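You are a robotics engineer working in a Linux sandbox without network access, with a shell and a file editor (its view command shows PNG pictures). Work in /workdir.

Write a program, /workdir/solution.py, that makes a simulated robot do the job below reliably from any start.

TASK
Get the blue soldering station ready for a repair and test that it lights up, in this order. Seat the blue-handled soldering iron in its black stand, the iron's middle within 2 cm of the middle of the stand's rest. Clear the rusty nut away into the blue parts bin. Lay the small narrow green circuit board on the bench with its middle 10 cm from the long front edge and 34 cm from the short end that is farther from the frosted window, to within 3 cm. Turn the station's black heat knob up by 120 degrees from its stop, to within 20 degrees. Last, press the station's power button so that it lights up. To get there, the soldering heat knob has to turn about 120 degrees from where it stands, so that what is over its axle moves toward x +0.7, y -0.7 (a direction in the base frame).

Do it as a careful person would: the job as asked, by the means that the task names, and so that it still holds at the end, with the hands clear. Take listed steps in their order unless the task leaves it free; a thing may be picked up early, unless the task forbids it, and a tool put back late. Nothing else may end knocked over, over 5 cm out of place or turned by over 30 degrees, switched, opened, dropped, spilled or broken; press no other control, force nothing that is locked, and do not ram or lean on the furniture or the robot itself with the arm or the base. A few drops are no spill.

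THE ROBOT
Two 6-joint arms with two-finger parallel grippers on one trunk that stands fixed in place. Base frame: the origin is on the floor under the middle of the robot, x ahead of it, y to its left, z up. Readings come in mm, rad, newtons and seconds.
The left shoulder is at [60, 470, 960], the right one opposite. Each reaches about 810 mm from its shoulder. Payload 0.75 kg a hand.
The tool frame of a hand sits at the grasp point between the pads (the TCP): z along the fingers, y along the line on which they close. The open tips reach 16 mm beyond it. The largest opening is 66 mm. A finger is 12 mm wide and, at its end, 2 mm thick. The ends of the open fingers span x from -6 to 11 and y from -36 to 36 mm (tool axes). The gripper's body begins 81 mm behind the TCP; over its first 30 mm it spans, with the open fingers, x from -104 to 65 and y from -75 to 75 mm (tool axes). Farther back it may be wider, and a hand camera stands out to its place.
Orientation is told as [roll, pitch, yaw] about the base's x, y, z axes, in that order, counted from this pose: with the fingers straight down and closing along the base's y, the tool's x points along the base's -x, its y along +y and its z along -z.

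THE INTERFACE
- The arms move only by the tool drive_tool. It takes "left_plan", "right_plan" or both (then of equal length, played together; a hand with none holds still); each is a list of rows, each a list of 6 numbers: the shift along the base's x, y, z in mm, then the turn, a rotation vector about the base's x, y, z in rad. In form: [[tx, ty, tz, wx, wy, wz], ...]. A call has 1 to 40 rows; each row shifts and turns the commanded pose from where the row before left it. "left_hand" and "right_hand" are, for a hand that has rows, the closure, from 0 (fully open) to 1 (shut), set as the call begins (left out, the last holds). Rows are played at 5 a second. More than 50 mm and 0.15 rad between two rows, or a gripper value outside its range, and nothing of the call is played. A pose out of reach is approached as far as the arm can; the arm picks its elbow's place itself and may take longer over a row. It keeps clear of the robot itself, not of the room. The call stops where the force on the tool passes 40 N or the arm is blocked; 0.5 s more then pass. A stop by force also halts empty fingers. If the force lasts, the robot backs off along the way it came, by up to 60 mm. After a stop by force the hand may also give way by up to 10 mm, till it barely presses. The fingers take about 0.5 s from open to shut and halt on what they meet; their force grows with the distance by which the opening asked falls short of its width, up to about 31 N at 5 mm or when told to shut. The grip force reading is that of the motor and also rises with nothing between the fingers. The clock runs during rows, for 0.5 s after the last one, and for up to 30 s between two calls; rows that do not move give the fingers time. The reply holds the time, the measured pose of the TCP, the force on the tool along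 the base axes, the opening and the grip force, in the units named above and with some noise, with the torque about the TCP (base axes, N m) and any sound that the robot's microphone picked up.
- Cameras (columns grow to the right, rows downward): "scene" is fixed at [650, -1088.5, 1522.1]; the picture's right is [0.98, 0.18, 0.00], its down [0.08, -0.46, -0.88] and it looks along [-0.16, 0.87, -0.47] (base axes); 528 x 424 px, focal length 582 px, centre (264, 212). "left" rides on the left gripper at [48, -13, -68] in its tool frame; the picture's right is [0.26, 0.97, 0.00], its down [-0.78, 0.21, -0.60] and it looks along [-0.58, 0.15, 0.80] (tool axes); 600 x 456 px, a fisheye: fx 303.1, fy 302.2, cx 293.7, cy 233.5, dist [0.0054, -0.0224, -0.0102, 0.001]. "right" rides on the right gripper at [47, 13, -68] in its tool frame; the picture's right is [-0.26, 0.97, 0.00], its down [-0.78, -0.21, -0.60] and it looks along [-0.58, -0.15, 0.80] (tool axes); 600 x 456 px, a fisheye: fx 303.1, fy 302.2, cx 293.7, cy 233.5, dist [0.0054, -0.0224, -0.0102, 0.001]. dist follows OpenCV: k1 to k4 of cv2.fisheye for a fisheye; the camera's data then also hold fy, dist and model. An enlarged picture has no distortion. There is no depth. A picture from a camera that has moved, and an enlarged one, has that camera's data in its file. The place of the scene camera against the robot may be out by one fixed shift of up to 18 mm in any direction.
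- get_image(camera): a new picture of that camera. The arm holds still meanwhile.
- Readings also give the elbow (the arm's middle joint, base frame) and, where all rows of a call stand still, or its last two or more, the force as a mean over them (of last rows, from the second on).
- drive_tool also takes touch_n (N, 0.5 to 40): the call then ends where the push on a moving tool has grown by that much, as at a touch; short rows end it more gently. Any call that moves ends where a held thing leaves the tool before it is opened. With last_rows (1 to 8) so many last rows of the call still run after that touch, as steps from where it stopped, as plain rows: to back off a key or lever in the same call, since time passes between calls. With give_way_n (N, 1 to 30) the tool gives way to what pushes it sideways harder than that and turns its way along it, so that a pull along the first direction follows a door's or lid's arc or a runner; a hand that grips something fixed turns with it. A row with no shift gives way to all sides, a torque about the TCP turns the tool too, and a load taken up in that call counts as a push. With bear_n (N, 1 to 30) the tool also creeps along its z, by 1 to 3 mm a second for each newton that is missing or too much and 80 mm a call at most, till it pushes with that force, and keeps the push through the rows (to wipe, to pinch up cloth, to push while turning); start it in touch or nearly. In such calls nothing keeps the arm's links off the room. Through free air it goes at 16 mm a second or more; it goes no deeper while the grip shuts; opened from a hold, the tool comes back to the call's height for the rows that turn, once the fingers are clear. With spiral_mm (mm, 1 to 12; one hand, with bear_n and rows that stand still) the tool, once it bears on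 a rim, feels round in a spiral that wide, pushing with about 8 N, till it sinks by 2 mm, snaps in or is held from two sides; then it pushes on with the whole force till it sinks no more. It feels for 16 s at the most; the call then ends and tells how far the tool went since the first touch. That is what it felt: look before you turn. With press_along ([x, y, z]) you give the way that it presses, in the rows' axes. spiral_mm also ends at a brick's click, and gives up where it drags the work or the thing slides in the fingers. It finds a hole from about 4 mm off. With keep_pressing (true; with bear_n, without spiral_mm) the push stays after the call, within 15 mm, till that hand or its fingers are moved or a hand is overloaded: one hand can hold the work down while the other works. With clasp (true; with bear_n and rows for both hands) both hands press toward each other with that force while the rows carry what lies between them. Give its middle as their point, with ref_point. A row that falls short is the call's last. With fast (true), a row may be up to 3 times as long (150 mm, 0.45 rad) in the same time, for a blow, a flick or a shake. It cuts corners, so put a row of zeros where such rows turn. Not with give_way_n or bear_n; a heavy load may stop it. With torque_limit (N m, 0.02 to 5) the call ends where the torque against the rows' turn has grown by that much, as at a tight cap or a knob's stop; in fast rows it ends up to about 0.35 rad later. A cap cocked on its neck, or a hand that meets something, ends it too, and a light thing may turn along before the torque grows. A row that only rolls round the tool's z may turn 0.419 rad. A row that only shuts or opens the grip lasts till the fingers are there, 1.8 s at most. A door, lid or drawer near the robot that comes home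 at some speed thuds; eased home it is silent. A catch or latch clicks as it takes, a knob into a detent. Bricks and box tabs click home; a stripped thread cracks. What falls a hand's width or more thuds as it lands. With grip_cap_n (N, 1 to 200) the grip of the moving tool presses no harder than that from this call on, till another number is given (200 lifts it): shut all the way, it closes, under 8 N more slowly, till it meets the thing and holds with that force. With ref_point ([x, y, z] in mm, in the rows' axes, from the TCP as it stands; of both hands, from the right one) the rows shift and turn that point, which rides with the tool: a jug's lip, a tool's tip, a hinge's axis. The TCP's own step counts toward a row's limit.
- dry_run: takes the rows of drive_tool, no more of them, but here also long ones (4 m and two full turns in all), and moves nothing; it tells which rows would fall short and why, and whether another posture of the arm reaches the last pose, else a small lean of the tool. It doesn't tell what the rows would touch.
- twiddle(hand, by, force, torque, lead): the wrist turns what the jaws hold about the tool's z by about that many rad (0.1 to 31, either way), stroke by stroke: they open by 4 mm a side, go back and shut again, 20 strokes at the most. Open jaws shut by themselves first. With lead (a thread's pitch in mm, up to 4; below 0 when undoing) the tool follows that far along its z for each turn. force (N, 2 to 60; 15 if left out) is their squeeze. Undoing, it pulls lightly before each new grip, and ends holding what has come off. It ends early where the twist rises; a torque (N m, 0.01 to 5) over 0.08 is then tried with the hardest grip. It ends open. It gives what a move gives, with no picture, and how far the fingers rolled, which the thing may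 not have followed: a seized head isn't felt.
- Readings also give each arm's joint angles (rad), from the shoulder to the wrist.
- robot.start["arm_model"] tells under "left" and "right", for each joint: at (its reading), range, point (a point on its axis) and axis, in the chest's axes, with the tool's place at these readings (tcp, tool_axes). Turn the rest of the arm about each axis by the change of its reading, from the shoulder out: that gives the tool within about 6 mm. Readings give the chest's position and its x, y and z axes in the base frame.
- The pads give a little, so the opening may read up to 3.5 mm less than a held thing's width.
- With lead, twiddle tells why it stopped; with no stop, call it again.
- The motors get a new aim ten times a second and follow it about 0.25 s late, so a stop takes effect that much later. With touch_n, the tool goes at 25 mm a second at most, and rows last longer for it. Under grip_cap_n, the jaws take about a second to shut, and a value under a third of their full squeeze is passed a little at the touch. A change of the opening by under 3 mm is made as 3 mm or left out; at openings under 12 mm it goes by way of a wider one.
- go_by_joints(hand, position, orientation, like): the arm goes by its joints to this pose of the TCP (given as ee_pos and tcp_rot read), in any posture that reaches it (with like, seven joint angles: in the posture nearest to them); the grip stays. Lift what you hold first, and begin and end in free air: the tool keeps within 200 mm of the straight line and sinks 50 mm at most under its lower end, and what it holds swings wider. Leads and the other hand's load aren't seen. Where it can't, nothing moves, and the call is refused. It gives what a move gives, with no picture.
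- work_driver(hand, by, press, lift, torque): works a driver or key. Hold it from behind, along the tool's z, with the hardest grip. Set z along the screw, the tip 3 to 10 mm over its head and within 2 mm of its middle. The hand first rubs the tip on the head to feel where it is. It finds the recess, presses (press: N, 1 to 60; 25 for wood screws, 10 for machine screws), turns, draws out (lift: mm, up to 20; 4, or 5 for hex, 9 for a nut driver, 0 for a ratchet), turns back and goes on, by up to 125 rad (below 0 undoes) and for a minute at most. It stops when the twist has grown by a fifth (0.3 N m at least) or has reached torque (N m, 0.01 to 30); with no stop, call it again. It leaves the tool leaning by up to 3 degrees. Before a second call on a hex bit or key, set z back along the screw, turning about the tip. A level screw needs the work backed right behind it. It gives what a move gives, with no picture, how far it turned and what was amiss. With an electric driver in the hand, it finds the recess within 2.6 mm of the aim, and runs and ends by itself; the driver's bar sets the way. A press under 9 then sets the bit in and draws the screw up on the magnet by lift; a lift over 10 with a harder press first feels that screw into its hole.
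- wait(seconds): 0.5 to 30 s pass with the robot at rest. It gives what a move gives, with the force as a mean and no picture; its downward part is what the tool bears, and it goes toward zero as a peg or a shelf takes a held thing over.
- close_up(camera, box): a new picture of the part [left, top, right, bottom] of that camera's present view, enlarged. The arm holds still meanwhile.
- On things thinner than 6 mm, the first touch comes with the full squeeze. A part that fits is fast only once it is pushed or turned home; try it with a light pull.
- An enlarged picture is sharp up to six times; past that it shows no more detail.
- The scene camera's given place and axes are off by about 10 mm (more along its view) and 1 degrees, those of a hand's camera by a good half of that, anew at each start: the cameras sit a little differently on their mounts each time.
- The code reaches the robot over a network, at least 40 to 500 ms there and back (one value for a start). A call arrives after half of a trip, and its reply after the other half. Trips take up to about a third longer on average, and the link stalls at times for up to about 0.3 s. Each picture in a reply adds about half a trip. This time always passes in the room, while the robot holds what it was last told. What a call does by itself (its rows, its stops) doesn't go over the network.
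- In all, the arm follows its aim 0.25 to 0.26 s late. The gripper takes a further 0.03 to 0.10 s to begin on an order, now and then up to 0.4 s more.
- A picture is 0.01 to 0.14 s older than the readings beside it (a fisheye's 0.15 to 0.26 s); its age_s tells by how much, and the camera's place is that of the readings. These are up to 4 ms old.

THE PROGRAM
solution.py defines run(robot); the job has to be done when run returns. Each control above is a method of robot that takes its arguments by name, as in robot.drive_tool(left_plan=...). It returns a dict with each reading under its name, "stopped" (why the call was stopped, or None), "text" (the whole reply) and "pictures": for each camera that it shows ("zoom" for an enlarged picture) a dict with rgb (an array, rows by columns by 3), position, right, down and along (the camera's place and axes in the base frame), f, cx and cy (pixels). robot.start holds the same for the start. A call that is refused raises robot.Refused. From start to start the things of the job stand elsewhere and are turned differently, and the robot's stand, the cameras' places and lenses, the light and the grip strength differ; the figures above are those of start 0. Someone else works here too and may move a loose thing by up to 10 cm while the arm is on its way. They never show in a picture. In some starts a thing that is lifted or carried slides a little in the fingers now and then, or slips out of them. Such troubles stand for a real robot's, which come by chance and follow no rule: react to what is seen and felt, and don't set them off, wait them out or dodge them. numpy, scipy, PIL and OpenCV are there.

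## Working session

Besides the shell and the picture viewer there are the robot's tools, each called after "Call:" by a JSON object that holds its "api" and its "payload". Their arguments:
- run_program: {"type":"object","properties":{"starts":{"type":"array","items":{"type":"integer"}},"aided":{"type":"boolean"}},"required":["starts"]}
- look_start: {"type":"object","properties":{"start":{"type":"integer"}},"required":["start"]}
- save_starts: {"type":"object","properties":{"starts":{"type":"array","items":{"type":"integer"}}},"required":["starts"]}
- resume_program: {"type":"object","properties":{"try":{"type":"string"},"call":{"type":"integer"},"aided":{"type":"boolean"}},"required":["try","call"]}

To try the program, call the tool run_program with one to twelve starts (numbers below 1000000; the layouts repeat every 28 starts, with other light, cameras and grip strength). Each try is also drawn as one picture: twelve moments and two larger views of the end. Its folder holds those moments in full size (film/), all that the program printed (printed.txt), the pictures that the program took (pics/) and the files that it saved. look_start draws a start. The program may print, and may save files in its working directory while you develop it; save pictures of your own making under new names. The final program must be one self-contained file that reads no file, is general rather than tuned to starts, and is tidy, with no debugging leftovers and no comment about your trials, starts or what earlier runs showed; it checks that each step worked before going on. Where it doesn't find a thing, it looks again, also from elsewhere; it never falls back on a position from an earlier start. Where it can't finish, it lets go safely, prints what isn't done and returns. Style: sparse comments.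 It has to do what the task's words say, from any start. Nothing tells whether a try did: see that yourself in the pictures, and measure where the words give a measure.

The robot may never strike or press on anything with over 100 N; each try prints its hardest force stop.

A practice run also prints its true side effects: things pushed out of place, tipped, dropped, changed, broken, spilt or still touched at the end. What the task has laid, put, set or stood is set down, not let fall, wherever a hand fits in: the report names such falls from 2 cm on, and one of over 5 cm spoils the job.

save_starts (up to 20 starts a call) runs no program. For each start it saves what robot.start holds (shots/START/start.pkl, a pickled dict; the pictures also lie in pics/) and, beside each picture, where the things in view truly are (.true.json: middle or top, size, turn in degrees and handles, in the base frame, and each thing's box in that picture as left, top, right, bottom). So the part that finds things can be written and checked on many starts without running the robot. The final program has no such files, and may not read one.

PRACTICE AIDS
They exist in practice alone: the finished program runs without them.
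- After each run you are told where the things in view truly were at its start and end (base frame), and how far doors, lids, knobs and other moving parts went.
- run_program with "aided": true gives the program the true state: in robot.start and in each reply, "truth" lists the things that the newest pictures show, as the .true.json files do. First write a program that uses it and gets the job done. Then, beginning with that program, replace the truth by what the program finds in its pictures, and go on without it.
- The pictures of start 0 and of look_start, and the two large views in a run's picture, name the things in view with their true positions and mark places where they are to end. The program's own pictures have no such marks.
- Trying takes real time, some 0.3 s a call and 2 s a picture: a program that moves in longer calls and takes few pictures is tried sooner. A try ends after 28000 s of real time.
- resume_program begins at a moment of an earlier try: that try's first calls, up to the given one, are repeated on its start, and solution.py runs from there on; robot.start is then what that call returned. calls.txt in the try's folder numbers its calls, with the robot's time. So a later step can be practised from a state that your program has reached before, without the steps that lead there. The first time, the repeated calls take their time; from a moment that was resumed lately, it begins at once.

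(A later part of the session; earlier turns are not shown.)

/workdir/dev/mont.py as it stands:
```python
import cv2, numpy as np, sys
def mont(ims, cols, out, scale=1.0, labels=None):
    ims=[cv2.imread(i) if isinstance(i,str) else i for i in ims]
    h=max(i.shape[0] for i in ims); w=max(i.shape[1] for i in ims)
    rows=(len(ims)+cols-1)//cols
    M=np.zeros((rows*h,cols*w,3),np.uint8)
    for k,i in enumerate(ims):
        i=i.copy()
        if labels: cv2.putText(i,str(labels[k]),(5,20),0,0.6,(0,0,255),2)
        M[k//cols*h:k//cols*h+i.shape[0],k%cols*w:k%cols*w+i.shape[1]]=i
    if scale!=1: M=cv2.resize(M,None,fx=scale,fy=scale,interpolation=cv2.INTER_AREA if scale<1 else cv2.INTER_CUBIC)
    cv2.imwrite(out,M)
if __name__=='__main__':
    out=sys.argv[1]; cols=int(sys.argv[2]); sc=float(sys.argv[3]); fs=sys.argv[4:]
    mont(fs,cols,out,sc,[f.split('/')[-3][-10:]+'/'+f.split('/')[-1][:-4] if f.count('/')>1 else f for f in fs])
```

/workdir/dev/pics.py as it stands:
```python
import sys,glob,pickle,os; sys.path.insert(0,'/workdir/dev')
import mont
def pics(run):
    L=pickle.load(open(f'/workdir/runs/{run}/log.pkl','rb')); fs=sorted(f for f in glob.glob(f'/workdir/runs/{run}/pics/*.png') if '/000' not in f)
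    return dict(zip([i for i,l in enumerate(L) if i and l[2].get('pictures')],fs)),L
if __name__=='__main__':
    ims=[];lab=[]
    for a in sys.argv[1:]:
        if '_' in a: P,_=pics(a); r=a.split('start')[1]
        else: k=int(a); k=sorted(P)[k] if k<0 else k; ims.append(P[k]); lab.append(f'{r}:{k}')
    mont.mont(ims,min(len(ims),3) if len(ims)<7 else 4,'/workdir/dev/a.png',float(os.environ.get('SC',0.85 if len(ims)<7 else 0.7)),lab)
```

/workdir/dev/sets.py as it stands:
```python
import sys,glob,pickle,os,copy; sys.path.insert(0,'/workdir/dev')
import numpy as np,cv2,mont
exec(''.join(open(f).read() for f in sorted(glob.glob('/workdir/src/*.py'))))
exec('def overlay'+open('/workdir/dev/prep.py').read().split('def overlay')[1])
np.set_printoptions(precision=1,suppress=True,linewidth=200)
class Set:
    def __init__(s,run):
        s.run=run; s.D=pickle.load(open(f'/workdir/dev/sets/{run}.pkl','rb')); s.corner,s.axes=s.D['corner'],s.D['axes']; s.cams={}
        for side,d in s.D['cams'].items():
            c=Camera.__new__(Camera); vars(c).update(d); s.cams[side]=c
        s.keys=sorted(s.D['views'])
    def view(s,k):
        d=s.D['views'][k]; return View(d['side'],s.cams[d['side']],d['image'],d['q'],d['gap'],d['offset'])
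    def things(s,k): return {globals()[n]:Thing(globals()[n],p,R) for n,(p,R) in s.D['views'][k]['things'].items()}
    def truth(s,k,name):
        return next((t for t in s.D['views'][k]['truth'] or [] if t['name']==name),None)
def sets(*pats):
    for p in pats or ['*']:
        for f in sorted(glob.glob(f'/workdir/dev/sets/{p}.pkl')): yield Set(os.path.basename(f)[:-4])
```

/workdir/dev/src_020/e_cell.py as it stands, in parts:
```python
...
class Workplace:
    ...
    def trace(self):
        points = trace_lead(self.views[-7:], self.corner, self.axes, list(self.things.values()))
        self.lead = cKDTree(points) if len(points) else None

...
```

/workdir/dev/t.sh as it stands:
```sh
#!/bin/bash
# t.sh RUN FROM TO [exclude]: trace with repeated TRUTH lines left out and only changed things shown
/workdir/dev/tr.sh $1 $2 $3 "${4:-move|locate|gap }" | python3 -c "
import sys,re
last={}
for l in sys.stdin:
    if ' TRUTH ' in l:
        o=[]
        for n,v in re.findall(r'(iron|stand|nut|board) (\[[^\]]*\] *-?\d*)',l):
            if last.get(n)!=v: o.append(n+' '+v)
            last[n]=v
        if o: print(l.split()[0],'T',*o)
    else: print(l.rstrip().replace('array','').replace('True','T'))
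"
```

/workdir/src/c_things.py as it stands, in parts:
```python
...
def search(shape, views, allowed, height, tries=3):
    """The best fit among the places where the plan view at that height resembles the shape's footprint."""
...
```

```bash
cd /workdir; cat src/c_things.py
```

```text
# ---------------------------------------------------------------- finding things

def colours(view):
    red, blue, light = view.red, view.blue, view.light
    bluish = (blue - red > np.where(light < -1, 0.75, 0.52)) & (blue > 0.22) & (light > -2)
    grey = (np.abs(red + 0.1) < 0.2) & (np.abs(blue - 0.18) < 0.27) & ~view.wood & ~bluish
    brown = (red > 0.08) & (blue < 0.2) & (light < -0.55) & (light > -2)
    ground = cv2.morphologyEx(light, cv2.MORPH_OPEN, np.ones((9, 9)))
    return {"glint": grey & (light > ground + 0.4) & (ground < -0.8), "wood": view.wood, "green": (red < -0.3) & (blue < 0.12), "brown": brown,
            "steel": bluish & (blue < 0.26 - 0.7 * red), "navy": bluish & (blue >= 0.26 - 0.7 * red),
            "dark": (grey & (light < -0.6) | (light <= -2)) & ~brown, "pale": grey & (light >= -0.6)}


def box(x, y, z):
    return np.array(list(itertools.product(x, y, z)), float)


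def rod(sections, n=12):
    """A round body along x, from (x, radius) pairs."""
    angles = np.arange(n) * 2 * np.pi / n
    return np.array([(x, r * np.cos(a), r * np.sin(a)) for x, r in sections for a in angles])


def mirrored(corners):
    return [np.array(corners, float) * [1, s, 1] for s in (-1, 1)]


class Shape:
    """Convex parts, each with a score for every colour that may show where it appears."""

    def __init__(self, height, footprint, turns, solids, *layers, sides=1, detail=160, kind=None):
        self.kind = kind or self
        self.height, self.footprint, self.turns, self.sides, self.detail = height, np.array(footprint, float), turns, sides, detail
        self.solids = np.array(solids, float)
        self.scores = [scores for scores, _ in layers]
        self.parts = [(k + 1, part) for k, (_, parts) in enumerate(layers) for part in parts]
        self.corners = np.concatenate([part for _, part in self.parts])
        self.middle = np.array([self.footprint[:2].mean(), 0, 0])
        self.radius = np.linalg.norm(self.corners - self.middle, axis=1).max()
        self.bounds = self.corners.min(0), self.corners.max(0)


FOREIGN = {"wood": -1, "pale": -1, "green": -1, "brown": -1, "steel": -1, "navy": -1}
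V_PLATES = [[(x + t, y, z) for t in (-2, 2) for y, z in ((0, -22), (22, -22), (22, 17), (0, -4))] for x in (-29, 26)]

IRON = Shape(11, (-101, 15, 10), 2, [[(-101, -11, -11), (15, 11, 11)], [(15, -4, -4), (103, 4, 4)]],
             ({**FOREIGN, "steel": 1, "navy": 0, "pale": -0.3},
              [rod([(-101, 5), (-89, 10), (5, 10)]), rod([(5, 10), (11, 11.5), (15, 11.5)])]),
             ({"dark": 1.5, "wood": -1, "steel": -1}, [rod([(-114, 2.5), (-103, 2.5)], 6)]))
STAND = Shape(31, (-46, 104, 35), 2,
              [[(-46, -35, -31), (104, 35, -21)], [(-31, -22, -21), (-27, 22, 18)], [(24, -22, -21), (28, 22, 18)]],
              ({**FOREIGN, "dark": 1, "glint": -2, "steel": 0, "brown": 0}, [box((-46, 104), (-35, 35), (-31, -21))]),
              ({**FOREIGN, "dark": 1, "glint": 8, "wood": -2.5, "pale": -0.3, "steel": 0, "brown": 0}, [half for plate in V_PLATES for half in mirrored(plate)]))
NUT = Shape(6, (-11, 11, 11), 1, [[(-11, -11, -6), (11, 11, 6)]],
            ({**FOREIGN, "brown": 1, "dark": 0.2}, [rod([(-6, 12), (6, 12)], 6)[:, [1, 2, 0]]]), sides=6)
BOARD = Shape(3.5, (-42, 42, 10), 1, [[(-42.5, -10, -3.5), (42.5, 10, 3.5)]],
              ({**FOREIGN, "green": 1, "pale": 0.3}, [box((-42.5, 42.5), (-10, 10), (1.5, 3.5))]), sides=2)
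# How these two may lie after a fall.
NUT_ON_EDGE = Shape(10.5, (-11, 11, 6), 1, [[(-12, -6, -10.5), (12, 6, 10.5)]],
                    ({**FOREIGN, "brown": 1, "dark": 0.5, "pale": 0}, [NUT.corners @ rx(np.pi / 2)]), sides=2, kind=NUT)
BOARD_UPTURNED = Shape(3.5, BOARD.footprint, 1, BOARD.solids,
                       ({**FOREIGN, "brown": 1, "dark": 0.4, "pale": 0}, [box((-42.5, 42.5), (-10, 10), (-3, 0))]), sides=2, kind=BOARD)
BIN = Shape(62, (-117, 117, 75), 2,
            [[(-117, -75, -62), (117, 75, -59)], [(-117, -75, -62), (117, -68, 63)], [(-117, 68, -62), (117, 75, 63)],
             [(-117, -75, -62), (-110, 75, 63)], [(110, -75, -62), (117, 75, 63)]],
            ({**FOREIGN, "navy": 1, "steel": 0.2, "pale": -0.15, "dark": 0.2},
             [box((-113, 113), (-71, 71), (-62, 0)), box((-116, -112), (-75, 75), (0, 63)),
              *mirrored([(x, y, z) for y in (70, 75) for x, z in ((-113, 0), (113, 0), (116, 63), (-116, 63))])]))
DISPLAY = (-10.3, 44.7), (29, 49.6)
CONTROLS = [rod([(-15.5, 10.5), (0, 10.5)], 24) + [0, -26, 0], rod([(-3, 8.3), (0, 8.3)], 24) + [0, 34, 0], box((0, 0), *DISPLAY)]
STATION = Shape(26, (0, 150, 65), 4, [[(0, -65, -26), (150, 65, 69)], [(-15, -37, -11), (0, -15, 11)]],
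                ({**FOREIGN, "steel": 1, "navy": 0, "pale": -0.3}, [box((0, 150), (-65, 65), (-26, 69))]),
                ({**FOREIGN, "pale": 1, "dark": -0.3, "steel": -0.3}, [box((0, 0), (-63, 63), (-24, 67))]),
                ({"dark": 2, "pale": -2, "wood": -2}, CONTROLS))
PANEL = Shape(26, (0, 0, 65), 1, STATION.solids, ({"dark": 1, "brown": 1, "glint": 1, "pale": -1, "wood": -1}, CONTROLS), detail=480)


class Thing:
    def __init__(self, shape, p, R, score=0.0, quality=0.0, seen=0.0):
        self.shape, self.p, self.R = shape, np.asarray(p, float), R
        self.score, self.quality, self.seen = score, quality, seen

    def world(self, X):
        return self.p + np.asarray(X) @ self.R.T

    def held_by(self, p, R):
        return Thing(self.shape, p + R @ self.p, R @ self.R)


def evidence(view, scores):
    return (sum(view.colours[name] * np.float32(score) for name, score in scores.items()) * view.seen).astype(np.float32)


class Cutout:
    """A view's evidence for a shape, redrawn without distortion around the place where it is expected."""

    def __init__(self, view, shape, centre):
        distance, size = np.linalg.norm(centre - view.p), shape.detail
        z = (centre - view.p) / distance
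        x = unit(np.cross(view.R[:, 1], z))
        reach = np.tan(min(np.arcsin(min((1.1 * shape.radius + 15) / distance, 1)), 1.1))
        self.p, self.R, self.f, self.size = view.p, np.c_[x, np.cross(z, x), z], size / 2 / reach, size
        self.weight = (distance / self.f) ** 2 * 200 / max(distance, 120)
        grid = (np.arange(size) - size / 2) / self.f
        px = view.pixel(view.p + np.dstack(np.meshgrid(grid, grid, [1.0])) @ self.R.T).astype(np.float32)
        layers = [evidence(view, scores) for scores in shape.scores] + [view.seen.astype(np.float32)]
        *self.layers, self.seen = [cv2.remap(layer, px, None, cv2.INTER_LINEAR) for layer in layers]

    def draw(self, shape, p, R):
        label = np.zeros((self.size, self.size), np.uint8)
        for layer, part in shape.parts:
            X = (part @ R.T + p - self.p) @ self.R
            px = X[:, :2] / np.maximum(X[:, 2:], 10) * self.f + self.size / 2
            cv2.fillConvexPoly(label, cv2.convexHull((px * 16).astype(np.int32)), layer, shift=4)
        return label

    def score(self, shape, p, R):
        label = self.draw(shape, p, R)
        return self.weight * sum(layer[label == k + 1].sum() for k, layer in enumerate(self.layers))


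def fit(guess, views, moves=None, first_step=8.0):
    """Shift and turn a thing till its outline fits the views. Each move is a shift and a turn, for about 1 mm."""
    shape = guess.shape
    if moves is None:
        spin = 1.5 / shape.radius * UP
        moves = [[*guess.R[:, 0], 0, 0, 0], [*guess.R[:, 1], 0, 0, 0], [*np.cross(guess.R @ shape.middle, spin), *spin]]
    moves = np.array(moves, float)
    cutouts = [Cutout(view, shape, guess.world(shape.middle)) for view in views]
    cutouts = [c for c in cutouts if c.seen[c.draw(shape, guess.p, guess.R) > 0].any()]

    def pose(x):
        return guess.p + x @ moves[:, :3], Rotation.from_rotvec(x @ moves[:, 3:]).as_matrix() @ guess.R

    def score(x):
        return sum(c.score(shape, *pose(x)) for c in cutouts)

    x, step = np.zeros(len(moves)), first_step
    best, ways = score(x), [np.array(w) for w in itertools.product((-1, 0, 1), repeat=len(moves)) if 0 < np.abs(w).sum() < 3]
    for _ in range(40):
        before = best
        for way in ways:
            value = score(x + step * way)
            if value > best:
                best, x = value, x + step * way
        step /= 1 if best > before else 2
        if step < 0.4:
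            break
    if first_step > 2 and np.abs(x).max() > 6:
        # Scores can be compared only where the cutouts are centred on the things.
        return fit(Thing(shape, *pose(x)), views, moves, 2.0)
    shown = [(c, c.seen[c.draw(shape, *pose(x)) > 0]) for c in cutouts]
    area = sum(c.weight * seen.sum() for c, seen in shown)
    return Thing(shape, *pose(x), best, best / (area + 1e-6), max([seen.mean() for _, seen in shown if seen.size], default=0))


def settled(iron, views):
    """The iron refitted with every freedom but its roll."""
    shifts = [[*axis, 0, 0, 0] for axis in iron.R.T]
    return fit(iron, views, shifts + [[*np.cross(axis, 0.9 * iron.R[:, 0]), *axis / 50] for axis in iron.R.T[1:]], 2.0)


def streak(view, iron):
    """How clearly a straight bright line shows where the iron's shaft would be."""
    side = unit(np.cross(iron.R[:, 0], view.p - iron.p))
    X = iron.p + np.arange(22, 76)[:, None, None] * iron.R[:, 0] + np.linspace(-10, 10, 41)[:, None] * side
    rows = cv2.remap(view.light, view.pixel(X).astype(np.float32), None, cv2.INTER_LINEAR)
    rows = rows[view.sample(view.seen, X[:, 10:31]).all(1)]
    if len(rows) < 15:
        return 0.02
    across = np.median(rows, 0)
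    return max(across[k] - max(across[k - 8:k].min(), across[k + 1:k + 9].min()) for k in range(12, 29))


def reverse(thing, views):
    return fit(Thing(thing.shape, thing.world(2 * thing.shape.middle), thing.R @ rz(np.pi)), views, first_step=4.0)


def headed(iron, views):
    """The iron, or its reverse if the shaft shows at the other end."""
    return max(iron, reverse(iron, views), key=lambda iron: max(streak(view, iron) for view in views) + 2 * iron.quality)


def fit_raised(old, stand, views):
    """The iron on or beside its stand. One picture does not tell its height, so then it keeps the one it had."""
    fits = [fit(Thing(IRON, old.p, rz(bearing(old.R[:, 0])) @ ry(-np.arcsin(old.R[2, 0]))), views, first_step=4.0)]
    if len(views) == 1:
        return fits[0]
    lying = stand.R @ rz(np.pi * (stand.R[:, 0] @ old.R[:, 0] < 0))
    for ahead, dip in ((40, 0.1), (22, -0.3)):
        R = lying @ ry(dip)
        lever = ahead * R[:, 0]
        moves = [[*R[:, 0], 0, 0, 0]] + [[*np.cross(axis, lever) / 50, *axis / 50] for axis in (R[:, 1], UP)]
        fits.append(fit(Thing(IRON, stand.p + lying @ [-28, 0, 9] + lever, R), views, moves, 4.0))
    return settled(max(fits, key=lambda iron: iron.score), views)


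def plan_grid(cell, height):
    axes = [MAP_ORIGIN[i] + np.arange(0, MAP_SIZE[i], cell) for i in (0, 1)]
    return np.dstack(np.meshgrid(*axes, [height]))


def search(shape, views, allowed, height, tries=3):
    """The best fit among the places where the plan view at that height resembles the shape's footprint."""
    cell = 2 if shape.radius < 100 else 4
    X = plan_grid(cell, TOP + height)
    votes = sum(view.sample(evidence(view, shape.scores[0]), X) for view in views)
    plan = (votes / (0.3 + sum(view.sample(view.seen, X) * 1.0 for view in views))).astype(np.float32)
    back, front, side = shape.footprint
    length = (front - back) / 2
    span = np.arange(-(n := int(np.hypot(length, side) + 14) // cell), n + 1) * cell
    yaws, maps = np.arange(0, np.pi, np.pi / 24 if shape.sides < 6 else np.pi), []
    for yaw in yaws:
        local = np.abs(np.dstack(np.meshgrid(span, span)) @ rz(yaw)[:2, :2]) - [length, side]
        inner, ring = local.max(2) <= 0, (local.max(2) > 3) & (local.max(2) < 13)
        maps.append(cv2.filter2D(plan + 1, -1, inner / inner.sum() - 0.8 * ring / ring.sum()))
    strength, found = np.max(maps, 0) * allowed(X), []
    for _ in range(tries):
        at = np.unravel_index(strength.argmax(), strength.shape)
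        if strength[at] < 0.3:
            break
        yaw = yaws[np.argmax([m[at] for m in maps])]
        turned = [rz(yaw + 2 * np.pi * k / shape.turns) for k in range(shape.turns)] + [rz(yaw + np.pi / 6)] * (len(yaws) == 1)
        fits = [fit(Thing(shape, [*(X[at] - R @ shape.middle)[:2], TOP + shape.height], R), views) for R in turned]
        best = max(fits, key=lambda thing: thing.score)
        found.append((best.quality + strength[at], best))
        if found[-1][0] > 1.9:
            break
        strength[np.linalg.norm(X - X[at], axis=2) < length + 10] = 0
    return max(found, key=lambda pair: pair[0], default=(0, None))[1]


def find_bench(views, station):
    """The corner nearest to the robot, and axes along the long front edge, into the depth and up."""
    X = plan_grid(2, TOP)
    wood = np.sum([view.sample(morph(view.wood & view.seen, cv2.MORPH_OPEN, 5), X) for view in views], 0)
    floor = np.sum([view.sample(morph(view.colours["pale"] & view.seen, cv2.MORPH_OPEN, 5), X) for view in views], 0)
    # The bench's side and its shelf are of wood too, but where they show, some other view sees the floor.
    rim = X[morph((wood > 0) & (floor == 0), cv2.MORPH_OPEN, 9) & morph(floor > 0, cv2.MORPH_DILATE, 7)]
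    core = X[morph(wood - 2 * floor >= 3, cv2.MORPH_OPEN, 21)]

    def edge(normal):
        count, bins = np.histogram(rim @ normal, np.percentile(core @ normal, 3) + np.arange(-200, 30, 1.0))
        count = np.convolve(count, np.ones(7), "same")
        return count.max(), bins[count.argmax()] - 1

    if len(core):
        R = max((rz(np.radians(a) - np.pi / 2) @ station.R for a in np.arange(-15, 15, 0.25)),
                key=lambda R: edge(R[:, 0])[0] + edge(R[:, 1])[0])
        (end, u), (front, v) = edge(R[:, 0]), edge(R[:, 1])
        if end > 40 and front > 100:
            return R @ [u, v, TOP], R
    return None


def hidden_by(thing, eye, X):
    """Whether the thing's bounding box lies between the eye and the points X."""
    start, way = (eye - thing.p) @ thing.R, (X - eye) @ thing.R + 1e-9
    ends = np.stack([(bound - start) / way for bound in thing.shape.bounds])
    near, far = ends.min(0).max(-1), ends.max(0).min(-1)
    return (near < far) & (near < 1)


def distance_to(thing, X, solids=None):
    """Signed distance from the thing's solid boxes, or from the given ones."""
    local = (X - thing.p) @ thing.R
    out = []
    for low, high in thing.shape.solids if solids is None else solids:
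        beyond = np.maximum(low - local, local - high)
        out.append(np.linalg.norm(np.maximum(beyond, 0), axis=-1) + np.minimum(beyond.max(-1), 0))
    return np.min(out, 0)


def outline(view, things):
    mask = np.zeros(view.seen.shape, np.uint8)
    for thing in things:
        for _, part in thing.shape.parts:
            px = view.pixel(thing.world(wire(part)))
            if np.abs(px).max() < 1200:
                cv2.fillConvexPoly(mask, cv2.convexHull(px.astype(np.int32)), 1)
    return mask > 0


def without(view, things):
    """The view with these things blanked out."""
    view = copy.copy(view)
    view.seen = view.seen & ~(morph(outline(view, things), cv2.MORPH_DILATE, 13) & ~view.wood)
    return view


def lead_marks(view, things):
    """For each pixel, the angle to the middle of the nearest thin dark line, and that to anything dark or hidden."""
    bright = np.where(view.seen, view.light + np.maximum(view.blue, 0), -3).astype(np.float32)
    around = cv2.morphologyEx(bright, cv2.MORPH_CLOSE, cv2.getStructuringElement(cv2.MORPH_ELLIPSE, (21, 21)))
    thin = (bright < around - 0.4) & (bright < -0.45) & (view.light < -0.78)
    black = [Thing(PANEL, t.p, t.R) if t.shape is STATION else t for t in things if t.shape.kind in (STAND, NUT, STATION)]
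    thin &= view.seen & ~view.colours["green"] & ~view.colours["brown"] & ~morph(outline(view, black), cv2.MORPH_DILATE, 5)
    depth = blur(cv2.distanceTransform(thin.astype(np.uint8), cv2.DIST_L2, 3), 0.8)
    middle = thin & (depth > cv2.dilate(depth, np.ones((5, 5))) - 0.6)
    return [cv2.distanceTransform((~mask).astype(np.uint8), cv2.DIST_L2, 3) / view.camera.f[0] for mask in (middle, thin | (bright < -0.7))]


def thinned(X):
    for _ in range(2):
        X = np.array([X[near].mean(0) for near in cKDTree(X).query_ball_point(X, 10)])
    return X


def joined(X):
    """The points that form long strands, with the short gaps between them filled."""
    links = minimum_spanning_tree(cKDTree(X).sparse_distance_matrix(cKDTree(X), 46)).tocoo()
    label = connected_components(links, directed=False)[1]
    long = np.isin(label, [k for k in np.unique(label) if np.linalg.norm(np.ptp(X[label == k], axis=0)) > 45])
    gaps = long[links.row] & (links.data > 8)
    return np.concatenate([X[long], *np.linspace(X[links.row[gaps]], X[links.col[gaps]], 9)[1:-1]])


def trace_lead(views, corner, axes, things):
    """Points that look like a thin dark line from several places, like nothing else from any, and explain those lines best."""
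    grid = np.stack(np.meshgrid(np.arange(-60, 420, 4.0), np.arange(-80, 420, 4.0), np.arange(2, 150, 4.0)), -1)
    X = (corner + grid.reshape(-1, 3) @ axes.T).astype(np.float32)
    marks = [lead_marks(view, things) for view in views]
    for view, (_, blocked) in zip(views, marks):
        X = X[view.sample(blocked * view.wood, X) * np.linalg.norm(X - view.p, axis=1) < 3.5]
    X = X[np.min([distance_to(thing, X) for thing in things], 0) > 2]
    hits, sight, denied = [], np.zeros(X.shape), False
    for view, (line, blocked) in zip(views, marks):
        reach = np.linalg.norm(X - view.p, axis=1)
        hits.append(np.maximum(0, 1 - ((1 - view.sample(1 - line, X)) * reach / 4.5) ** 2))
        denied |= ~np.any([hidden_by(thing, view.p, X) for thing in things], 0) & (view.sample(blocked, X) * reach > 3.5)
        sight += hits[-1][:, None] * (X - view.p) / reach[:, None]
    votes = np.sum(hits, 0)
    keep = ~denied & (votes > 1.4) & (np.linalg.norm(sight, axis=1) < 0.985 * votes)
    X, votes, wins = X[keep], votes[keep], 0
    for view, hit in zip(views, np.array(hits)[:, keep] > 0.3):
        best = np.zeros(view.seen.shape, np.float32)
        np.maximum.at(best, tuple(np.rint(view.pixel(X[hit])).astype(int).T[::-1]), votes[hit])
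        wins += hit & (votes > view.sample(cv2.dilate(best, np.ones((7, 7))), X) - 0.35)
    return joined(thinned(X[wins >= 2])) if np.any(wins >= 2) else X[:0]
```

```bash
cd /workdir; cat dev/tr.sh; grep -n "STOP" runs/02[2-4]*/trace.txt | awk -F: '{print $1}' | sort | uniq -c; dev/t.sh 024_start33 30 70 'locate' | cut -c1-260
```

```text
#!/bin/bash
# tr.sh RUN FROM [TO] [grep -v pattern]
awk -v a=$2 -v b=${3:-9999} '($1+0>=a && $1+0<=b) || /Trouble|Error/' /workdir/runs/$1/trace.txt | grep -vE "${4:-^$}" | sed 's/stopped in row/row/; s/(\(right\|left\) hand).*measured one//; s/\.0\b//g; s/  */ /g; s/\[ /[/g; s/ldering //; s/iron stand/stand/; s/rusty //; s/ircuit //; s/, /,/g; s/\([0-9]\)\.\([] ]\)/\1\2/g; s/\(\.[0-9]\)[0-9]\{3,\}/\1/g; s/ calls 1 / /; s/ jump//; s/ right / R /; s/ left / L /' | cut -c1-150
      3 runs/022_start12/trace.txt
      5 runs/022_start2/trace.txt
      8 runs/022_start8/trace.txt
      1 runs/023_start18/trace.txt
      8 runs/024_start33/trace.txt
      6 runs/024_start61/trace.txt
      1 runs/024_start65/trace.txt
30 move R 22 at [453 -125 1095] err [0.9 0.7 -0.6] F [1 -0 4] gap 66
31 T iron [533,-244,911] -45 stand [394,-109,931] -55 nut [449,27,906] -42 board [317,-91,903] 45
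32 move R 12 at [331 -18 1097] err [0.4 0.6 1.2] F [12 20 9] gap 66
33 find bin T [99.6 383.8 62 ] yaw 90 q 0.96 seen 1.00 moved [-0.5 -1.5 0 ]
33 find stand T [132.9 105 31 ] yaw 80 q 1.11 seen 1.00 moved [-0.2 0 0 ]
33 find iron T [326.7 107.3 11 ] yaw 1 q 0.81 seen 1.00 moved [-0.5 -0 0 ]
33 find nut T [76.8 239.1 6 ] yaw -27 q 0.58 seen 1.00 moved [0.2 -0.7 0 ]
33 find cboard T [65.4 63.3 3.5] yaw 90 q 0.90 seen 1.00 moved [0 0 0]
33 ##### seat_iron
33 iron_way cost 0.7 gap 50 z [0 0 -10] x [10 0.1 0 ]
34 gap 50 -> 50 0.1
35 move R 33 at [532 -240 960] err [0 -0.4 -2.2] F [9 5 7] gap 50
36 find iron T [326.7 107.3 11 ] yaw -0 q 0.77 seen 1.00 moved [-0 0 0]
37 move R 4 at [533 -240 936] err [1.5 -0.7 0.8] F [10 5 6] gap 50
38 move R 4 at [532 -239 918] err [0.8 0.9 1.1] F [6 2 7] gap 50
39 gap 0 -> 16.8 32.9
39 seat_way cost 0.8 gap 36 z [0.2 1 -9.9] x [-1.8 -9.8 -1 ]
40 STOP row 7 [[2.1,0.7,0.5],[-7.8,-3.6,-0.2]]
40 move R 34 at [532 -238 990] err [129.8 -131.1 1.7] F [-8 -4 -0] gap 0 row 7
40 ##### set_down
41 gap 66 -> 66 0.1
41 ##### scan
42 gap 66 -> 66 0
43 move R 34 at [355 -239 1094] err [1.6 0.5 -6.1] F [12 9 5] gap 66
44 T iron [556,-228,911] -36
45 move R 13 at [229 -119 1097] err [-1 -0.2 -2.8] F [-2 -8 -3] gap 66
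47 move R 9 at [344 -103 1100] err [1.4 -0.1 0.7] F [-14 -19 -14] gap 66
49 move R 10 at [435 -179 1150] err [-0.3 -0.5 3.4] F [4 5 -2] gap 66
51 move R 22 at [451 -125 1096] err [-1.1 0.3 -0.2] F [-4 -5 0] gap 66
53 move R 12 at [330 -18 1098] err [-0.2 0.5 1.8] F [13 23 11] gap 66
54 find bin T [100.1 384.3 62 ] yaw 90 q 0.97 seen 1.00 moved [0.5 0.5 0 ]
54 find stand T [133.4 104.9 31 ] yaw 80 q 1.11 seen 1.00 moved [0.5 -0.1 0 ]
54 find iron T [330.8 134.4 11 ] yaw 9 q 0.82 seen 1.00 moved [3.7 24.9 -73 ]
54 find nut T [76.8 239.1 6 ] yaw -27 q 0.55 seen 1.00 moved [0 0 0]
54 find cboard T [65.4 63.8 3.5] yaw 90 q 0.91 seen 1.00 moved [0 0.5 0 ]
54 iron_offset [64.9 -188.8 -20 ] strayed 1 ('q 0.82','dir',([3.4,-9.4,0 ]))
54 iron_way cost 8.8 gap 42 z [-0.5 3.4 -9.4] x [9.9 1.6 -0 ]
55 gap 42 -> 42 0.1
56 move R 35 at [541 -240 966] err [-0.3 0.1 2 ] F [4 2 6] gap 42
57 find iron T [331.4 133.9 11 ] yaw 11 q 0.73 seen 1.00 moved [0.6 -0.5 0 ]
59 move R 4 calls 2 at [546 -234 937] err [-1.4 -0.9 -1.3] F [-20 -7 -3] gap 42
60 move R 4 at [551 -229 924] err [-0.1 -0.2 2.9] F [-9 -4 2] gap 42
61 gap 0 -> 17.9 32.9
61 seat_way cost 0.2 gap 36 z [0.3 1 -9.9] x [-1.8 -9.8 -1 ]
62 STOP row 6 [[-1.9,0,-1.7],[5.1,2.8,3]]
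62 move R 34 at [551 -227 988] err [149.8 -118.3 -7.8] F [5 3 3] gap 0 row 6
62 ##### set_down
63 gap 66 -> 65.5 0.1
63 ##### scan
64 gap 66 -> 65.5 0
65 move R 38 at [352 -240 1101] err [-1 0 1.3] F [11 9 6] gap 65.5
66 T iron [566,-222,911] -35
67 move R 12 at [233 -118 1098] err [2.5 0.3 -2 ] F [-7 -16 -10] gap 65.5
69 move R 9 at [344 -104 1098] err [1.9 -1.7 -0.6] F [-15 -18 -14] gap 65.5
```

```bash
cd /workdir; dev/t.sh 024_start33 108 175 'locate|find (stand|cboard)' | cut -c1-200 | head -90
```

```text
108 T iron [385,-115,936] -146 stand [394,-109,931] -55 nut [449,27,906] -42 board [317,-91,903] 45
108 find bin T [99.6 383.8 62 ] yaw 91 q 0.96 seen 1.00 moved [-0.5 -0.5 0 ]
108 find iron T [131.2 95.4 35.5] yaw -100 q 0.90 seen 1.00 moved [0.5 0.5 -1.7]
108 find nut T [76.8 239.1 6 ] yaw -27 q 0.50 seen 1.00 moved [0 0 0]
108 find cboard T [65.4 63.3 3.5] yaw 90 q 0.91 seen 1.00 moved [0 0 0]
108 iron_offset [-9.8 0.1 4.5] strayed 0 ('q 0.90','dir',([-9.9,-0.1,-1.2]))
108 ##### uncover_board
108 ##### bin_nut
108 nut_way cost 13.2 gap 33 z [2.7 4.7 -8.4] x [6.3 5.7 5.2]
108 nut_way cost 13.4 gap 39 z [2.7 4.7 -8.4] x [6.3 5.7 5.2]
108 nut_way cost 13.2 gap 33 z [2.7 4.7 -8.4] x [6.3 5.7 5.2]
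109 gap 33 -> 33 0
110 move R 25 at [352 -423 1146] err [2.4 -0.3 0.6] F [13 3 8] gap 65.8
112 move L 54 calls 2 at [420 13 950] err [0.8 -3.5 -1.6] F [-8 15 -1] gap 33
113 find nut T [77 239.6 6 ] yaw -24 q 0.63 seen 1.00 moved [0.2 0.4 0 ]
115 move L 4 calls 2 at [434 21 928] err [0 0.4 -0.8] F [12 -26 0] gap 33
117 move L 4 calls 2 at [442 20 916] err [-1.6 -3.2 1.7] F [-9 11 5] gap 33
118 gap 0 -> 22.7 32.8
118 snared False near -2 gate 0
119 move L 6 at [430 18 950] err [11.3 4.9 -3.2] F [10 -2 -10] gap 22.4
119 bin_way cost 9 gap 32 z [5 1.6 -8.5] x [-8.7 0.8 -4.9]
120 STOP row 11 [[-5.7,14.2,-5.9],[-0.9,-1.2,-2.9]]
120 move L 46 at [435 26 1031] err [-172.4 -46.3 -49.2] F [-6 14 -6] gap 22.3 row 11
120 ##### set_down
121 move L 9 at [391 -2 943] err [0.4 1.8 -2 ] F [2 -2 6] gap 22.3
122 T iron [385,-117,936] -143 nut [403,5,935] -53
123 move L 2 at [390 -4 928] err [-0.6 -1.1 -0 ] F [1 -0 5] gap 22.3
124 move L 4 at [391 -4 915] err [-0.1 -0.8 1.4] F [1 -3 6] gap 22.3
125 gap 36 -> 35.9 0.1
126 move L 6 at [362 -9 950] err [-1.8 -1.3 0.6] F [1 -0 -8] gap 36.3
127 gap 66 -> 66 0.2
129 move L 53 calls 2 at [496 138 1106] err [-2.2 0.1 1.2] F [4 -5 -4] gap 66
130 T nut [402,5,906] -49
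130 shows_nut False
131 gap 66 -> 66 0.2
132 move L 31 at [523 163 1105] err [0.3 -0.4 -2.3] F [7 -5 7] gap 66
133 shows_nut False
133 ##### review
133 ##### scan
134 gap 66 -> 65.8 0.1
135 move L 28 at [348 422 1146] err [-1.9 -1.2 0.9] F [13 -3 6] gap 66
136 move R 13 at [356 -241 1096] err [2.1 -0.7 -4.3] F [-13 -11 -9] gap 65.8
138 move R 13 at [234 -120 1097] err [4.4 -1.1 -2.9] F [-5 -11 -6] gap 65.8
140 move R 9 at [345 -105 1094] err [2.9 -2.2 -4.7] F [-15 -18 -14] gap 65.8
142 move R 10 at [437 -179 1146] err [1.9 -0.2 -1.1] F [-3 -1 -10] gap 65.8
144 move R 22 at [456 -126 1093] err [3.9 -0.6 -2.9] F [-1 -1 3] gap 65.8
146 move R 12 at [334 -18 1094] err [2.8 0.3 -1.9] F [14 23 11] gap 65.8
147 find bin T [90 395.7 62 ] yaw 88 q 0.94 seen 1.00 moved [-9.7 11.9 0 ]
147 find iron T [133 93.1 35.1] yaw -97 q 0.90 seen 1.00 moved [1.8 -2.3 -0.3]
147 find nut T [59 191 6] yaw 84 q 0.47 seen 1.00 moved [-1.5 6.6 -0.5]
147 find cboard T [65.4 63.3 3.5] yaw 90 q 0.91 seen 1.00 moved [0 0 0]
147 iron_offset [-11.7 -1.4 4.1] strayed 1 ('q 0.90','dir',([-9.9,-0.6,-1 ]))
147 nut_way cost 1.6 gap 39 z [1.3 0.6 -9.9] x [9.1 4 1.4]
147 nut_way cost 3.7 gap 46 z [0.7 1.8 -9.8] x [9.1 3.8 1.4]
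147 nut_way cost 1.6 gap 39 z [1.3 0.6 -9.9] x [9.1 4 1.4]
148 gap 39 -> 39 0.2
149 move R 25 at [354 -423 1142] err [4.4 0.4 -3 ] F [11 3 6] gap 65.8
151 move L 49 calls 2 at [394 5 962] err [-1.3 -2.1 3.6] F [-1 2 2] gap 39
152 find nut T [59.1 190.7 6 ] yaw 26 q 0.48 seen 1.00 moved [0.1 -0.3 0 ]
153 move L 5 at [398 6 932] err [-0.8 -0 0.4] F [1 -3 5] gap 39
154 move L 4 at [400 5 915] err [-1.5 -0.2 1.1] F [2 -4 8] gap 39
155 gap 0 -> 22.8 33.1
155 snared False near 10 gate 0
156 move L 6 at [394 7 960] err [-0.9 -0.4 0.4] F [4 -7 -7] gap 22.8
156 bin_way cost 5.3 gap 32 z [4.1 1.4 -9 ] x [-9.1 1.1 -4 ]
160 STOP row 3 [[-7.4,4.9,-4],[4.6,0.9,4.7]]
162 STOP row 3 [[-18.7,8.3,-10.1],[4.3,0.1,4.9]]
163 move L 47 calls 7 at [603 92 1074] err [2.9 -2.5 -2.2] F [-30 2 -11] gap 22.7
164 T iron [426,-84,946] -140 nut [604,83,1064] 97
164 load nut was [5 -0 9.7] now [5 -0 9.7] turn [0 0 0] q 0.00 KEPT
164 stays False
164 ##### hunt bin
165 move L 13 at [439 98 1058] err [16 16.7 -17.6] F [24 -24 3] gap 22.6
166 T iron [424,-70,930] -110 nut [435,99,1046] 117
166 load nut was [5 -0 9.7] now [5 -0 9.7] turn [0 0 0] q 0.00 KEPT
166 find bin T [75.1 412.3 62 ] yaw 87 q 0.88 seen 0.63 moved [-14.8 16.6 0 ]
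166 bin_way cost 3.1 gap 32 z [4.1 1.4 -9 ] x [-9.1 1.1 -4 ]
170 move L 15 calls 4 at [595 107 1077] err [-5.6 -10.1 0.8] F [-11 -21 -1] gap 22.7
171 T iron [429,-70,944] -121 nut [593,101,1066] 95
171 load nut was [5 -0 9.7] now [5 -0 9.7] turn [0 0 0] q 0.00 KEPT
173 STOP row 3 [[7.8,-9.6,4.9],[1.6,-0.3,0.8]]
173 move L 4 calls 2 at [595 106 1039] err [-6.3 -10.9 0 ] F [8 -10 5] gap 22.6 row 3
```

```bash
cd /workdir; ls runs/024_start33 runs/024_start33/film; python3 dev/pics.py 024_start33 137 139 146 152 164 166 2>&1 | tail -3
```

```text
runs/024_start33:
calls.txt
film
film.png
log.pkl
pics
printed.txt
solution.py
trace.txt

runs/024_start33/film:
00_0s.png
01_33s.png
02_58s.png
03_88s.png
04_117s.png
05_144s.png
06_189s.png
07_229s.png
08_293s.png
09_381s.png
10_447s.png
11_531s.png
    else: k=int(a); k=sorted(P)[k] if k<0 else k; ims.append(P[k]); lab.append(f'{r}:{k}')
                                                             ~^^^
KeyError: 146
```

```bash
cd /workdir; python3 dev/pics.py 024_start33 137 143 147 152 164 166 2>&1 | tail -3
```

```text
(no output)
```

View /workdir/dev/a.png

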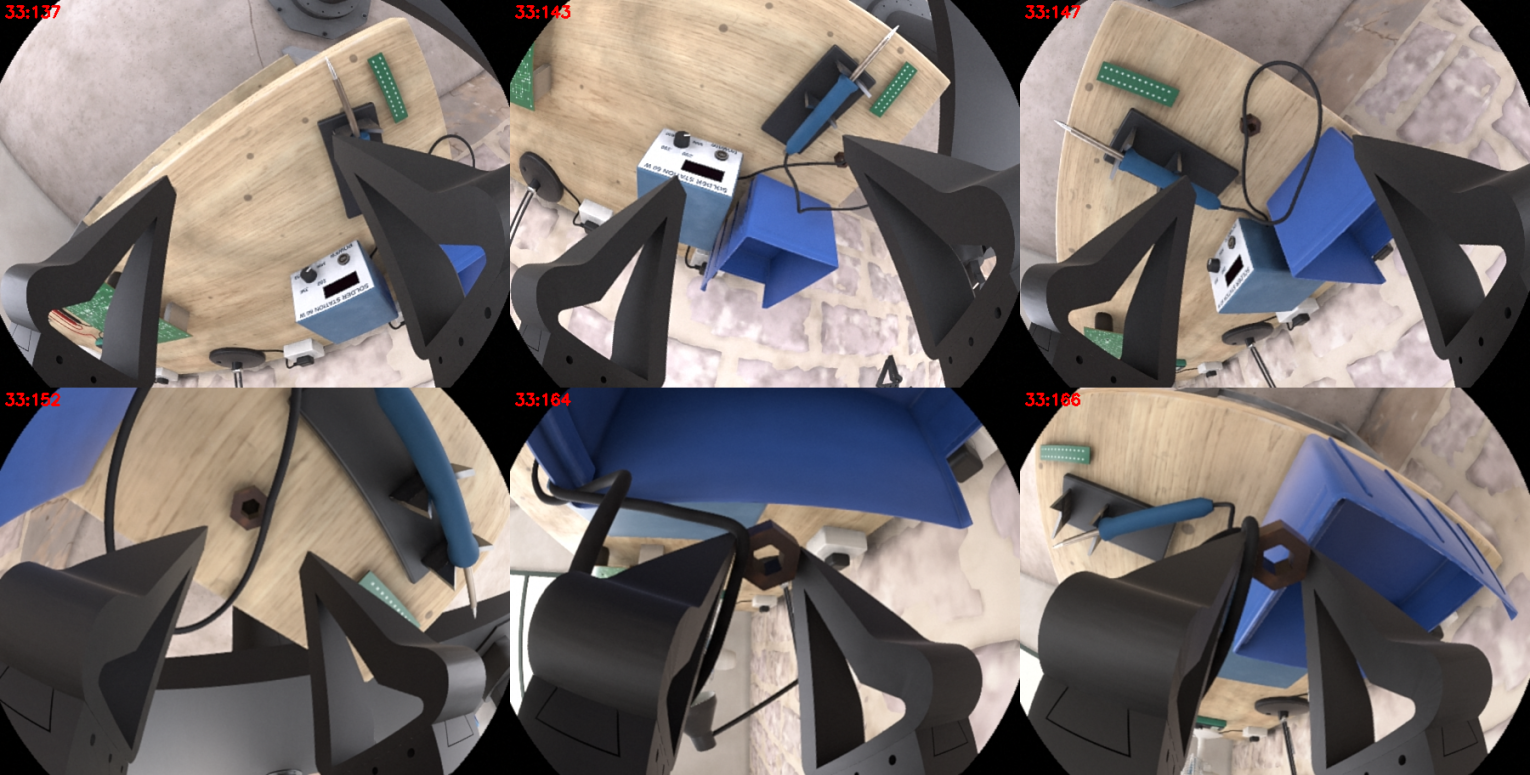

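```bash
cd /workdir; cat > dev/nutstat.py <<'E'
import sys,glob,re
rows=[]
for d in [d for a in sys.argv[1:] for d in glob.glob(f'/workdir/runs/{a}')]:
    s=int(d.split('start')[1]); o=[];st=None;nut=None;cost=None
    for l in open(d+'/trace.txt'):
        m=re.search(r'##### (bin_nut|lay_board|turn_knob|seat_iron|move_aside nut|move_aside circuit|make_room)',l)
        if m:
            st=m[1]
            if st in('bin_nut','lay_board'): o.append('|'+st[0].upper())
            if st.startswith('move'): o.append('mv'+st[11])
        m=re.search(r'find nut True \[([^\]]*)\]',l)
        if m: nut=[round(float(x)) for x in m[1].split()][:2]
        m=re.search(r'(nut|board)_way cost ([\d.]+)',l)
        if m: cost=(m[1],float(m[2]))
        m=re.search(r'snared (\w+) near (\S+) gate (\S+)',l)
        if m:
            t=f"{nut if cost[0]=='nut' else ''}c{cost[1]:.0f} n{m[2]}{'!' if m[1]=='True' else ''}"
            if not o or o[-1]!=t: o.append(t)
    rows.append((s%28,d.split('/')[-1].replace('start',''),' '.join(o)))
for r in sorted(rows): print(*r)
E
python3 dev/nutstat.py '022*' '023*' '024*'; cat dev/p7.py
```

```text
0 022_0 mvc c3 n88 |B [52, 162]c8 n7 |L c1 n92
1 022_1 mvc c0 n157 mvn [29, 180]c0 n138 |B [35, 59]c1 n15 |L c0 n251
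2 022_2 mvc c9 n61 mvn [79, 199]c3 n84 |B [36, 162]c4 n67 |L c4 n43
3 022_3 mvc c1 n40 |B [27, 154]c26 n2! [47, 177]c1 n27 |L c0 n99
5 023_5 |B mvn [76, 239]c37 n-4! mvn [82, 268]c39 n-6! [52, 267]c57 n-6! [60, 245]c52 n1! [31, 255]c47 n-6! [40, 235]c36 n3! [51, 212]c9 n1!
5 024_33 |B [77, 240]c13 n-2 [59, 191]c2 n10
5 024_5 |B [77, 239]c13 n-3 |L c2 n105
5 024_61 |B [77, 235]c16 n-2 [60, 165]c2 n7
7 022_7 mvc c0 n158 |B [68, 178]c2 n42 |L c0 n67
8 022_8 mvc c3 n135 |B [17, 236]c3 n83 |L c3 n69
9 023_9 mvc c0 n73 mvc c10 n1! |B mvn [65, 150]c35 n-1! [46, 168]c34 n1! [31, 194]c37 n-1! [50, 173]c42 n0! [35, 197]c32 n-1! [59, 183]c24 n-3! [35, 190]c42 n-5!
9 024_37 mvc c0 n73 |B [65, 153]c6 n1 |L c16 n8
9 024_65 mvc c0 n70 mvn [100, 138]c5 n0 |B [43, 141]c10 n-1 |L c16 n5 c0 n170
9 024_9 mvc c0 n76 mvn [100, 137]c6 n-2 |B [63, 146]c16 n-2 |L c16 n10
10 022_10 |B [45, 168]c1 n83 |L c0 n92
11 022_11 |B [30, 159]c2 n14 |L c0 n87
12 022_12 |B [42, 140]c6 n88 |L c1 n121
13 024_41 mvc c2 n100 |B [10, 48]c0 n66 |L c3 n206
14 022_14 |B [90, 154]c4 n8 |L c0 n42
15 022_15 mvc c1 n94 |B [89, 173]c13 n65 |L c1 n95
16 023_16 mvc c4 n74 mvn [144, 182]c4 n12 |B [57, 187]c3 n23 |L c1 n70
17 022_17 mvc c4 n-4! mvc c0 n-1! |B [26, 234]c9 n4! [38, 209]c27 n-0! [20, 231]c7 n7 |L c0 n17
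17 024_45 mvc c5 n-3! |B [26, 232]c10 n2 |L c0 n10
18 023_18 mvc c3 n157 |B [11, 183]c0 n82 |L c3 n104
19 023_19 mvc c0 n41 mvn [20, 158]c0 n92 |B [35, 59]c1 n14 |L c1 n98
20 023_20 |B [51, 237]c6 n102 |L c0 n115
20 024_48 |B [50, 238]c5 n103 |L c0 n176
21 023_21 mvc c2 n55 |B [50, 164]c1 n29 |L c0 n218
21 024_49 mvc c1 n61 |B [50, 167]c1 n83 |L c0 n192
22 023_22 mvc c0 n76 mvc c54 n-1! |B [45, 166]c8 n4! [20, 144]c2 n18 |L c0 n300
24 023_24 mvc c0 n80 |B [100, 182]c27 n-4! [74, 123]c2 n53 |L c10 n5
25 023_25 |B [66, 212]c3 n31 |L c0 n91
26 023_26 |B [81, 198]c12 n30 |L c0 n77
26 024_54 |B [81, 200]c12 n59 |L c0 n77
27 023_27 mvc c0 n134 mvn [93, 240]c7 n77 |B [34, 110]c3 n56 |L c0 n68
27 024_55 mvc c0 n141 mvn [94, 237]c7 n78 |B [35, 108]c3 n68 |L c0 n69
exec(open('/workdir/dev/sets.py').read())
exec('def plan'+open('/workdir/dev/lead1.py').read().split('def plan')[1].split('if __name__')[0])
class Rb: start=pickle.load(open('/workdir/shots/0/start.pkl','rb'))
def c(w,j): return '  -' if w is None else '%3.0f t%2.0f g%d s%.1f'%(w.cost,np.degrees(np.arccos(-w.R[2,2])),w.gap,j.snare(w.p,w.R,w.gap))
ims=[]
for a in sys.argv[1:]:
    r,st,*kk=a.split(':'); S=Set(f'{r}_start{st}')
    for k in map(int,kk):
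        j=Job(Rb); j.corner,j.axes=S.corner,S.axes
        for a in (j.left,j.right): a.read=ik(a.side,np.array([350,-200 if a is j.right else 200,1100.]),hand_rot(0))
        ks=[x for x in S.keys if x<=k][-(13 if k<34 else 6):]; V=[S.view(x) for x in ks]; j.things=S.things(ks[-1])
        for sh in (NUT,BOARD,STAND,IRON): j.find(sh,V)
        X=trace_lead(V,S.corner,S.axes,list(j.things.values())); j.lead=cKDTree(X)
        N,B=j.things[NUT],j.things[BOARD]
        print(f'{S.run} {k} nut near {j.near_lead(N):.0f} L {c(j.nut_way(j.left,N),j)} R {c(j.nut_way(j.right,N),j)} | board near {j.near_lead(B):.0f} {c(j.board_way(B),j)}',flush=True)
        ims.append(plan(S,j.things,X,f'{r}:{st} {k}'))
mont.mont(ims,4,'/workdir/dev/a.png',0.72)
```

```bash
cd /workdir; ls dev/sets | tr '\n' ' '; cat dev/collect.py; cat dev/sets.py; sed -n '/def plan/,/if __name__/p' dev/lead1.py
```

```text
013_start11.pkl 013_start26.pkl 013_start4.pkl 014_start0.pkl 014_start11.pkl 014_start4.pkl 017_start0.pkl 017_start10.pkl 017_start11.pkl 017_start15.pkl 017_start17.pkl 017_start2.pkl 017_start20.pkl 017_start21.pkl 017_start27.pkl 017_start3.pkl 017_start8.pkl 018_start16.pkl 018_start24.pkl 018_start6.pkl 019_start1.pkl 019_start13.pkl 019_start23.pkl 019_start25.pkl 019_start26.pkl 019_start4.pkl 019_start5.pkl 019_start9.pkl 020_start11.pkl 020_start13.pkl 020_start16.pkl 020_start17.pkl 020_start18.pkl 020_start21.pkl 020_start23.pkl 020_start26.pkl 020_start4.pkl 020_start5.pkl 020_start6.pkl 020_start9.pkl 021_start11.pkl 021_start13.pkl 021_start16.pkl 021_start17.pkl 021_start18.pkl 021_start21.pkl 021_start23.pkl 021_start24.pkl 021_start4.pkl 021_start5.pkl 021_start6.pkl 021_start9.pkl 023_start21.pkl 023_start5.pkl 023_start9.pkl """collect.py RUN... : stores light copies of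 the views of runs, with the believed things and the truth, in dev/sets/RUN.pkl"""
import sys,os,pickle,glob; sys.path.insert(0,'/workdir/dev')
import numpy as np
from replay import replay
def one(run):
    out=f'/workdir/dev/sets/{run}.pkl'
    if os.path.exists(out): return
    try: N,job,views,snaps,L=replay(run)
    except Exception as e: print(run,'failed',repr(e)); return
    names={v:k for k,v in N.items() if isinstance(v,N['Shape'])}
    D=dict(corner=job.corner,axes=job.axes,cams={a.side:dict(vars(a.camera)) for a in (job.left,job.right)},views={})
    for k,v in views.items():
        th=snaps[max(k,min(i for i in snaps if len(snaps[i][0])>1))][0] if k in snaps else {}
        D['views'][k]=dict(side=v.side,image=v.image,q=v.q,gap=v.gap,offset=v.offset,things={names[s]:(t.p,t.R) for s,t in th.items()},truth=L[k][2].get('truth'))
    pickle.dump(D,open(out,'wb')); print(run,len(views))
if __name__=='__main__':
    os.makedirs('/workdir/dev/sets',exist_ok=True)
    runs=[os.path.basename(d) for a in sys.argv[1:] for d in glob.glob('/workdir/runs/'+a)]
    for r in runs: one(r)
import sys,glob,pickle,os,copy; sys.path.insert(0,'/workdir/dev')
import numpy as np,cv2,mont
exec(''.join(open(f).read() for f in sorted(glob.glob('/workdir/src/*.py'))))
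exec('def overlay'+open('/workdir/dev/prep.py').read().split('def overlay')[1])
np.set_printoptions(precision=1,suppress=True,linewidth=200)
class Set:
    def __init__(s,run):
        s.run=run; s.D=pickle.load(open(f'/workdir/dev/sets/{run}.pkl','rb')); s.corner,s.axes=s.D['corner'],s.D['axes']; s.cams={}
        for side,d in s.D['cams'].items():
            c=Camera.__new__(Camera); vars(c).update(d); s.cams[side]=c
        s.keys=sorted(s.D['views'])
    def view(s,k):
        d=s.D['views'][k]; return View(d['side'],s.cams[d['side']],d['image'],d['q'],d['gap'],d['offset'])
    def things(s,k): return {globals()[n]:Thing(globals()[n],p,R) for n,(p,R) in s.D['views'][k]['things'].items()}
    def truth(s,k,name):
        return next((t for t in s.D['views'][k]['truth'] or [] if t['name']==name),None)
def sets(*pats):
    for p in pats or ['*']:
        for f in sorted(glob.glob(f'/workdir/dev/sets/{p}.pkl')): yield Set(os.path.basename(f)[:-4])
def plan(S,things,X,label,k=1.0):
    im=np.full((int(456),int(520),3),235,np.uint8)
    f=lambda P:(((np.atleast_2d(P)-S.corner)@S.axes)[:,:2]*[k,-k]+[90*k,390*k]).astype(np.int32)
    cv2.polylines(im,[f(S.corner+np.array([[0,500,0],[0,0,0],[600,0,0]])@S.axes.T)],False,(0,0,0),1)
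    for t in things.values():
        for _,part in t.shape.parts: cv2.polylines(im,[cv2.convexHull(f(t.world(part)))],True,(0,120,0),1)
    if len(X):
        X=X[np.argsort(X[:,2])]
        col=cv2.applyColorMap(np.clip((X[:,2]-TOP)*255/150,0,255).astype(np.uint8)[:,None],cv2.COLORMAP_JET)[:,0]
        for p,c in zip(f(X),col): cv2.circle(im,tuple(map(int,p)),2,tuple(map(int,c)),-1)
    cv2.putText(im,label,(5,40),0,0.6,(0,0,0),1); return im
if __name__=='__main__':
```

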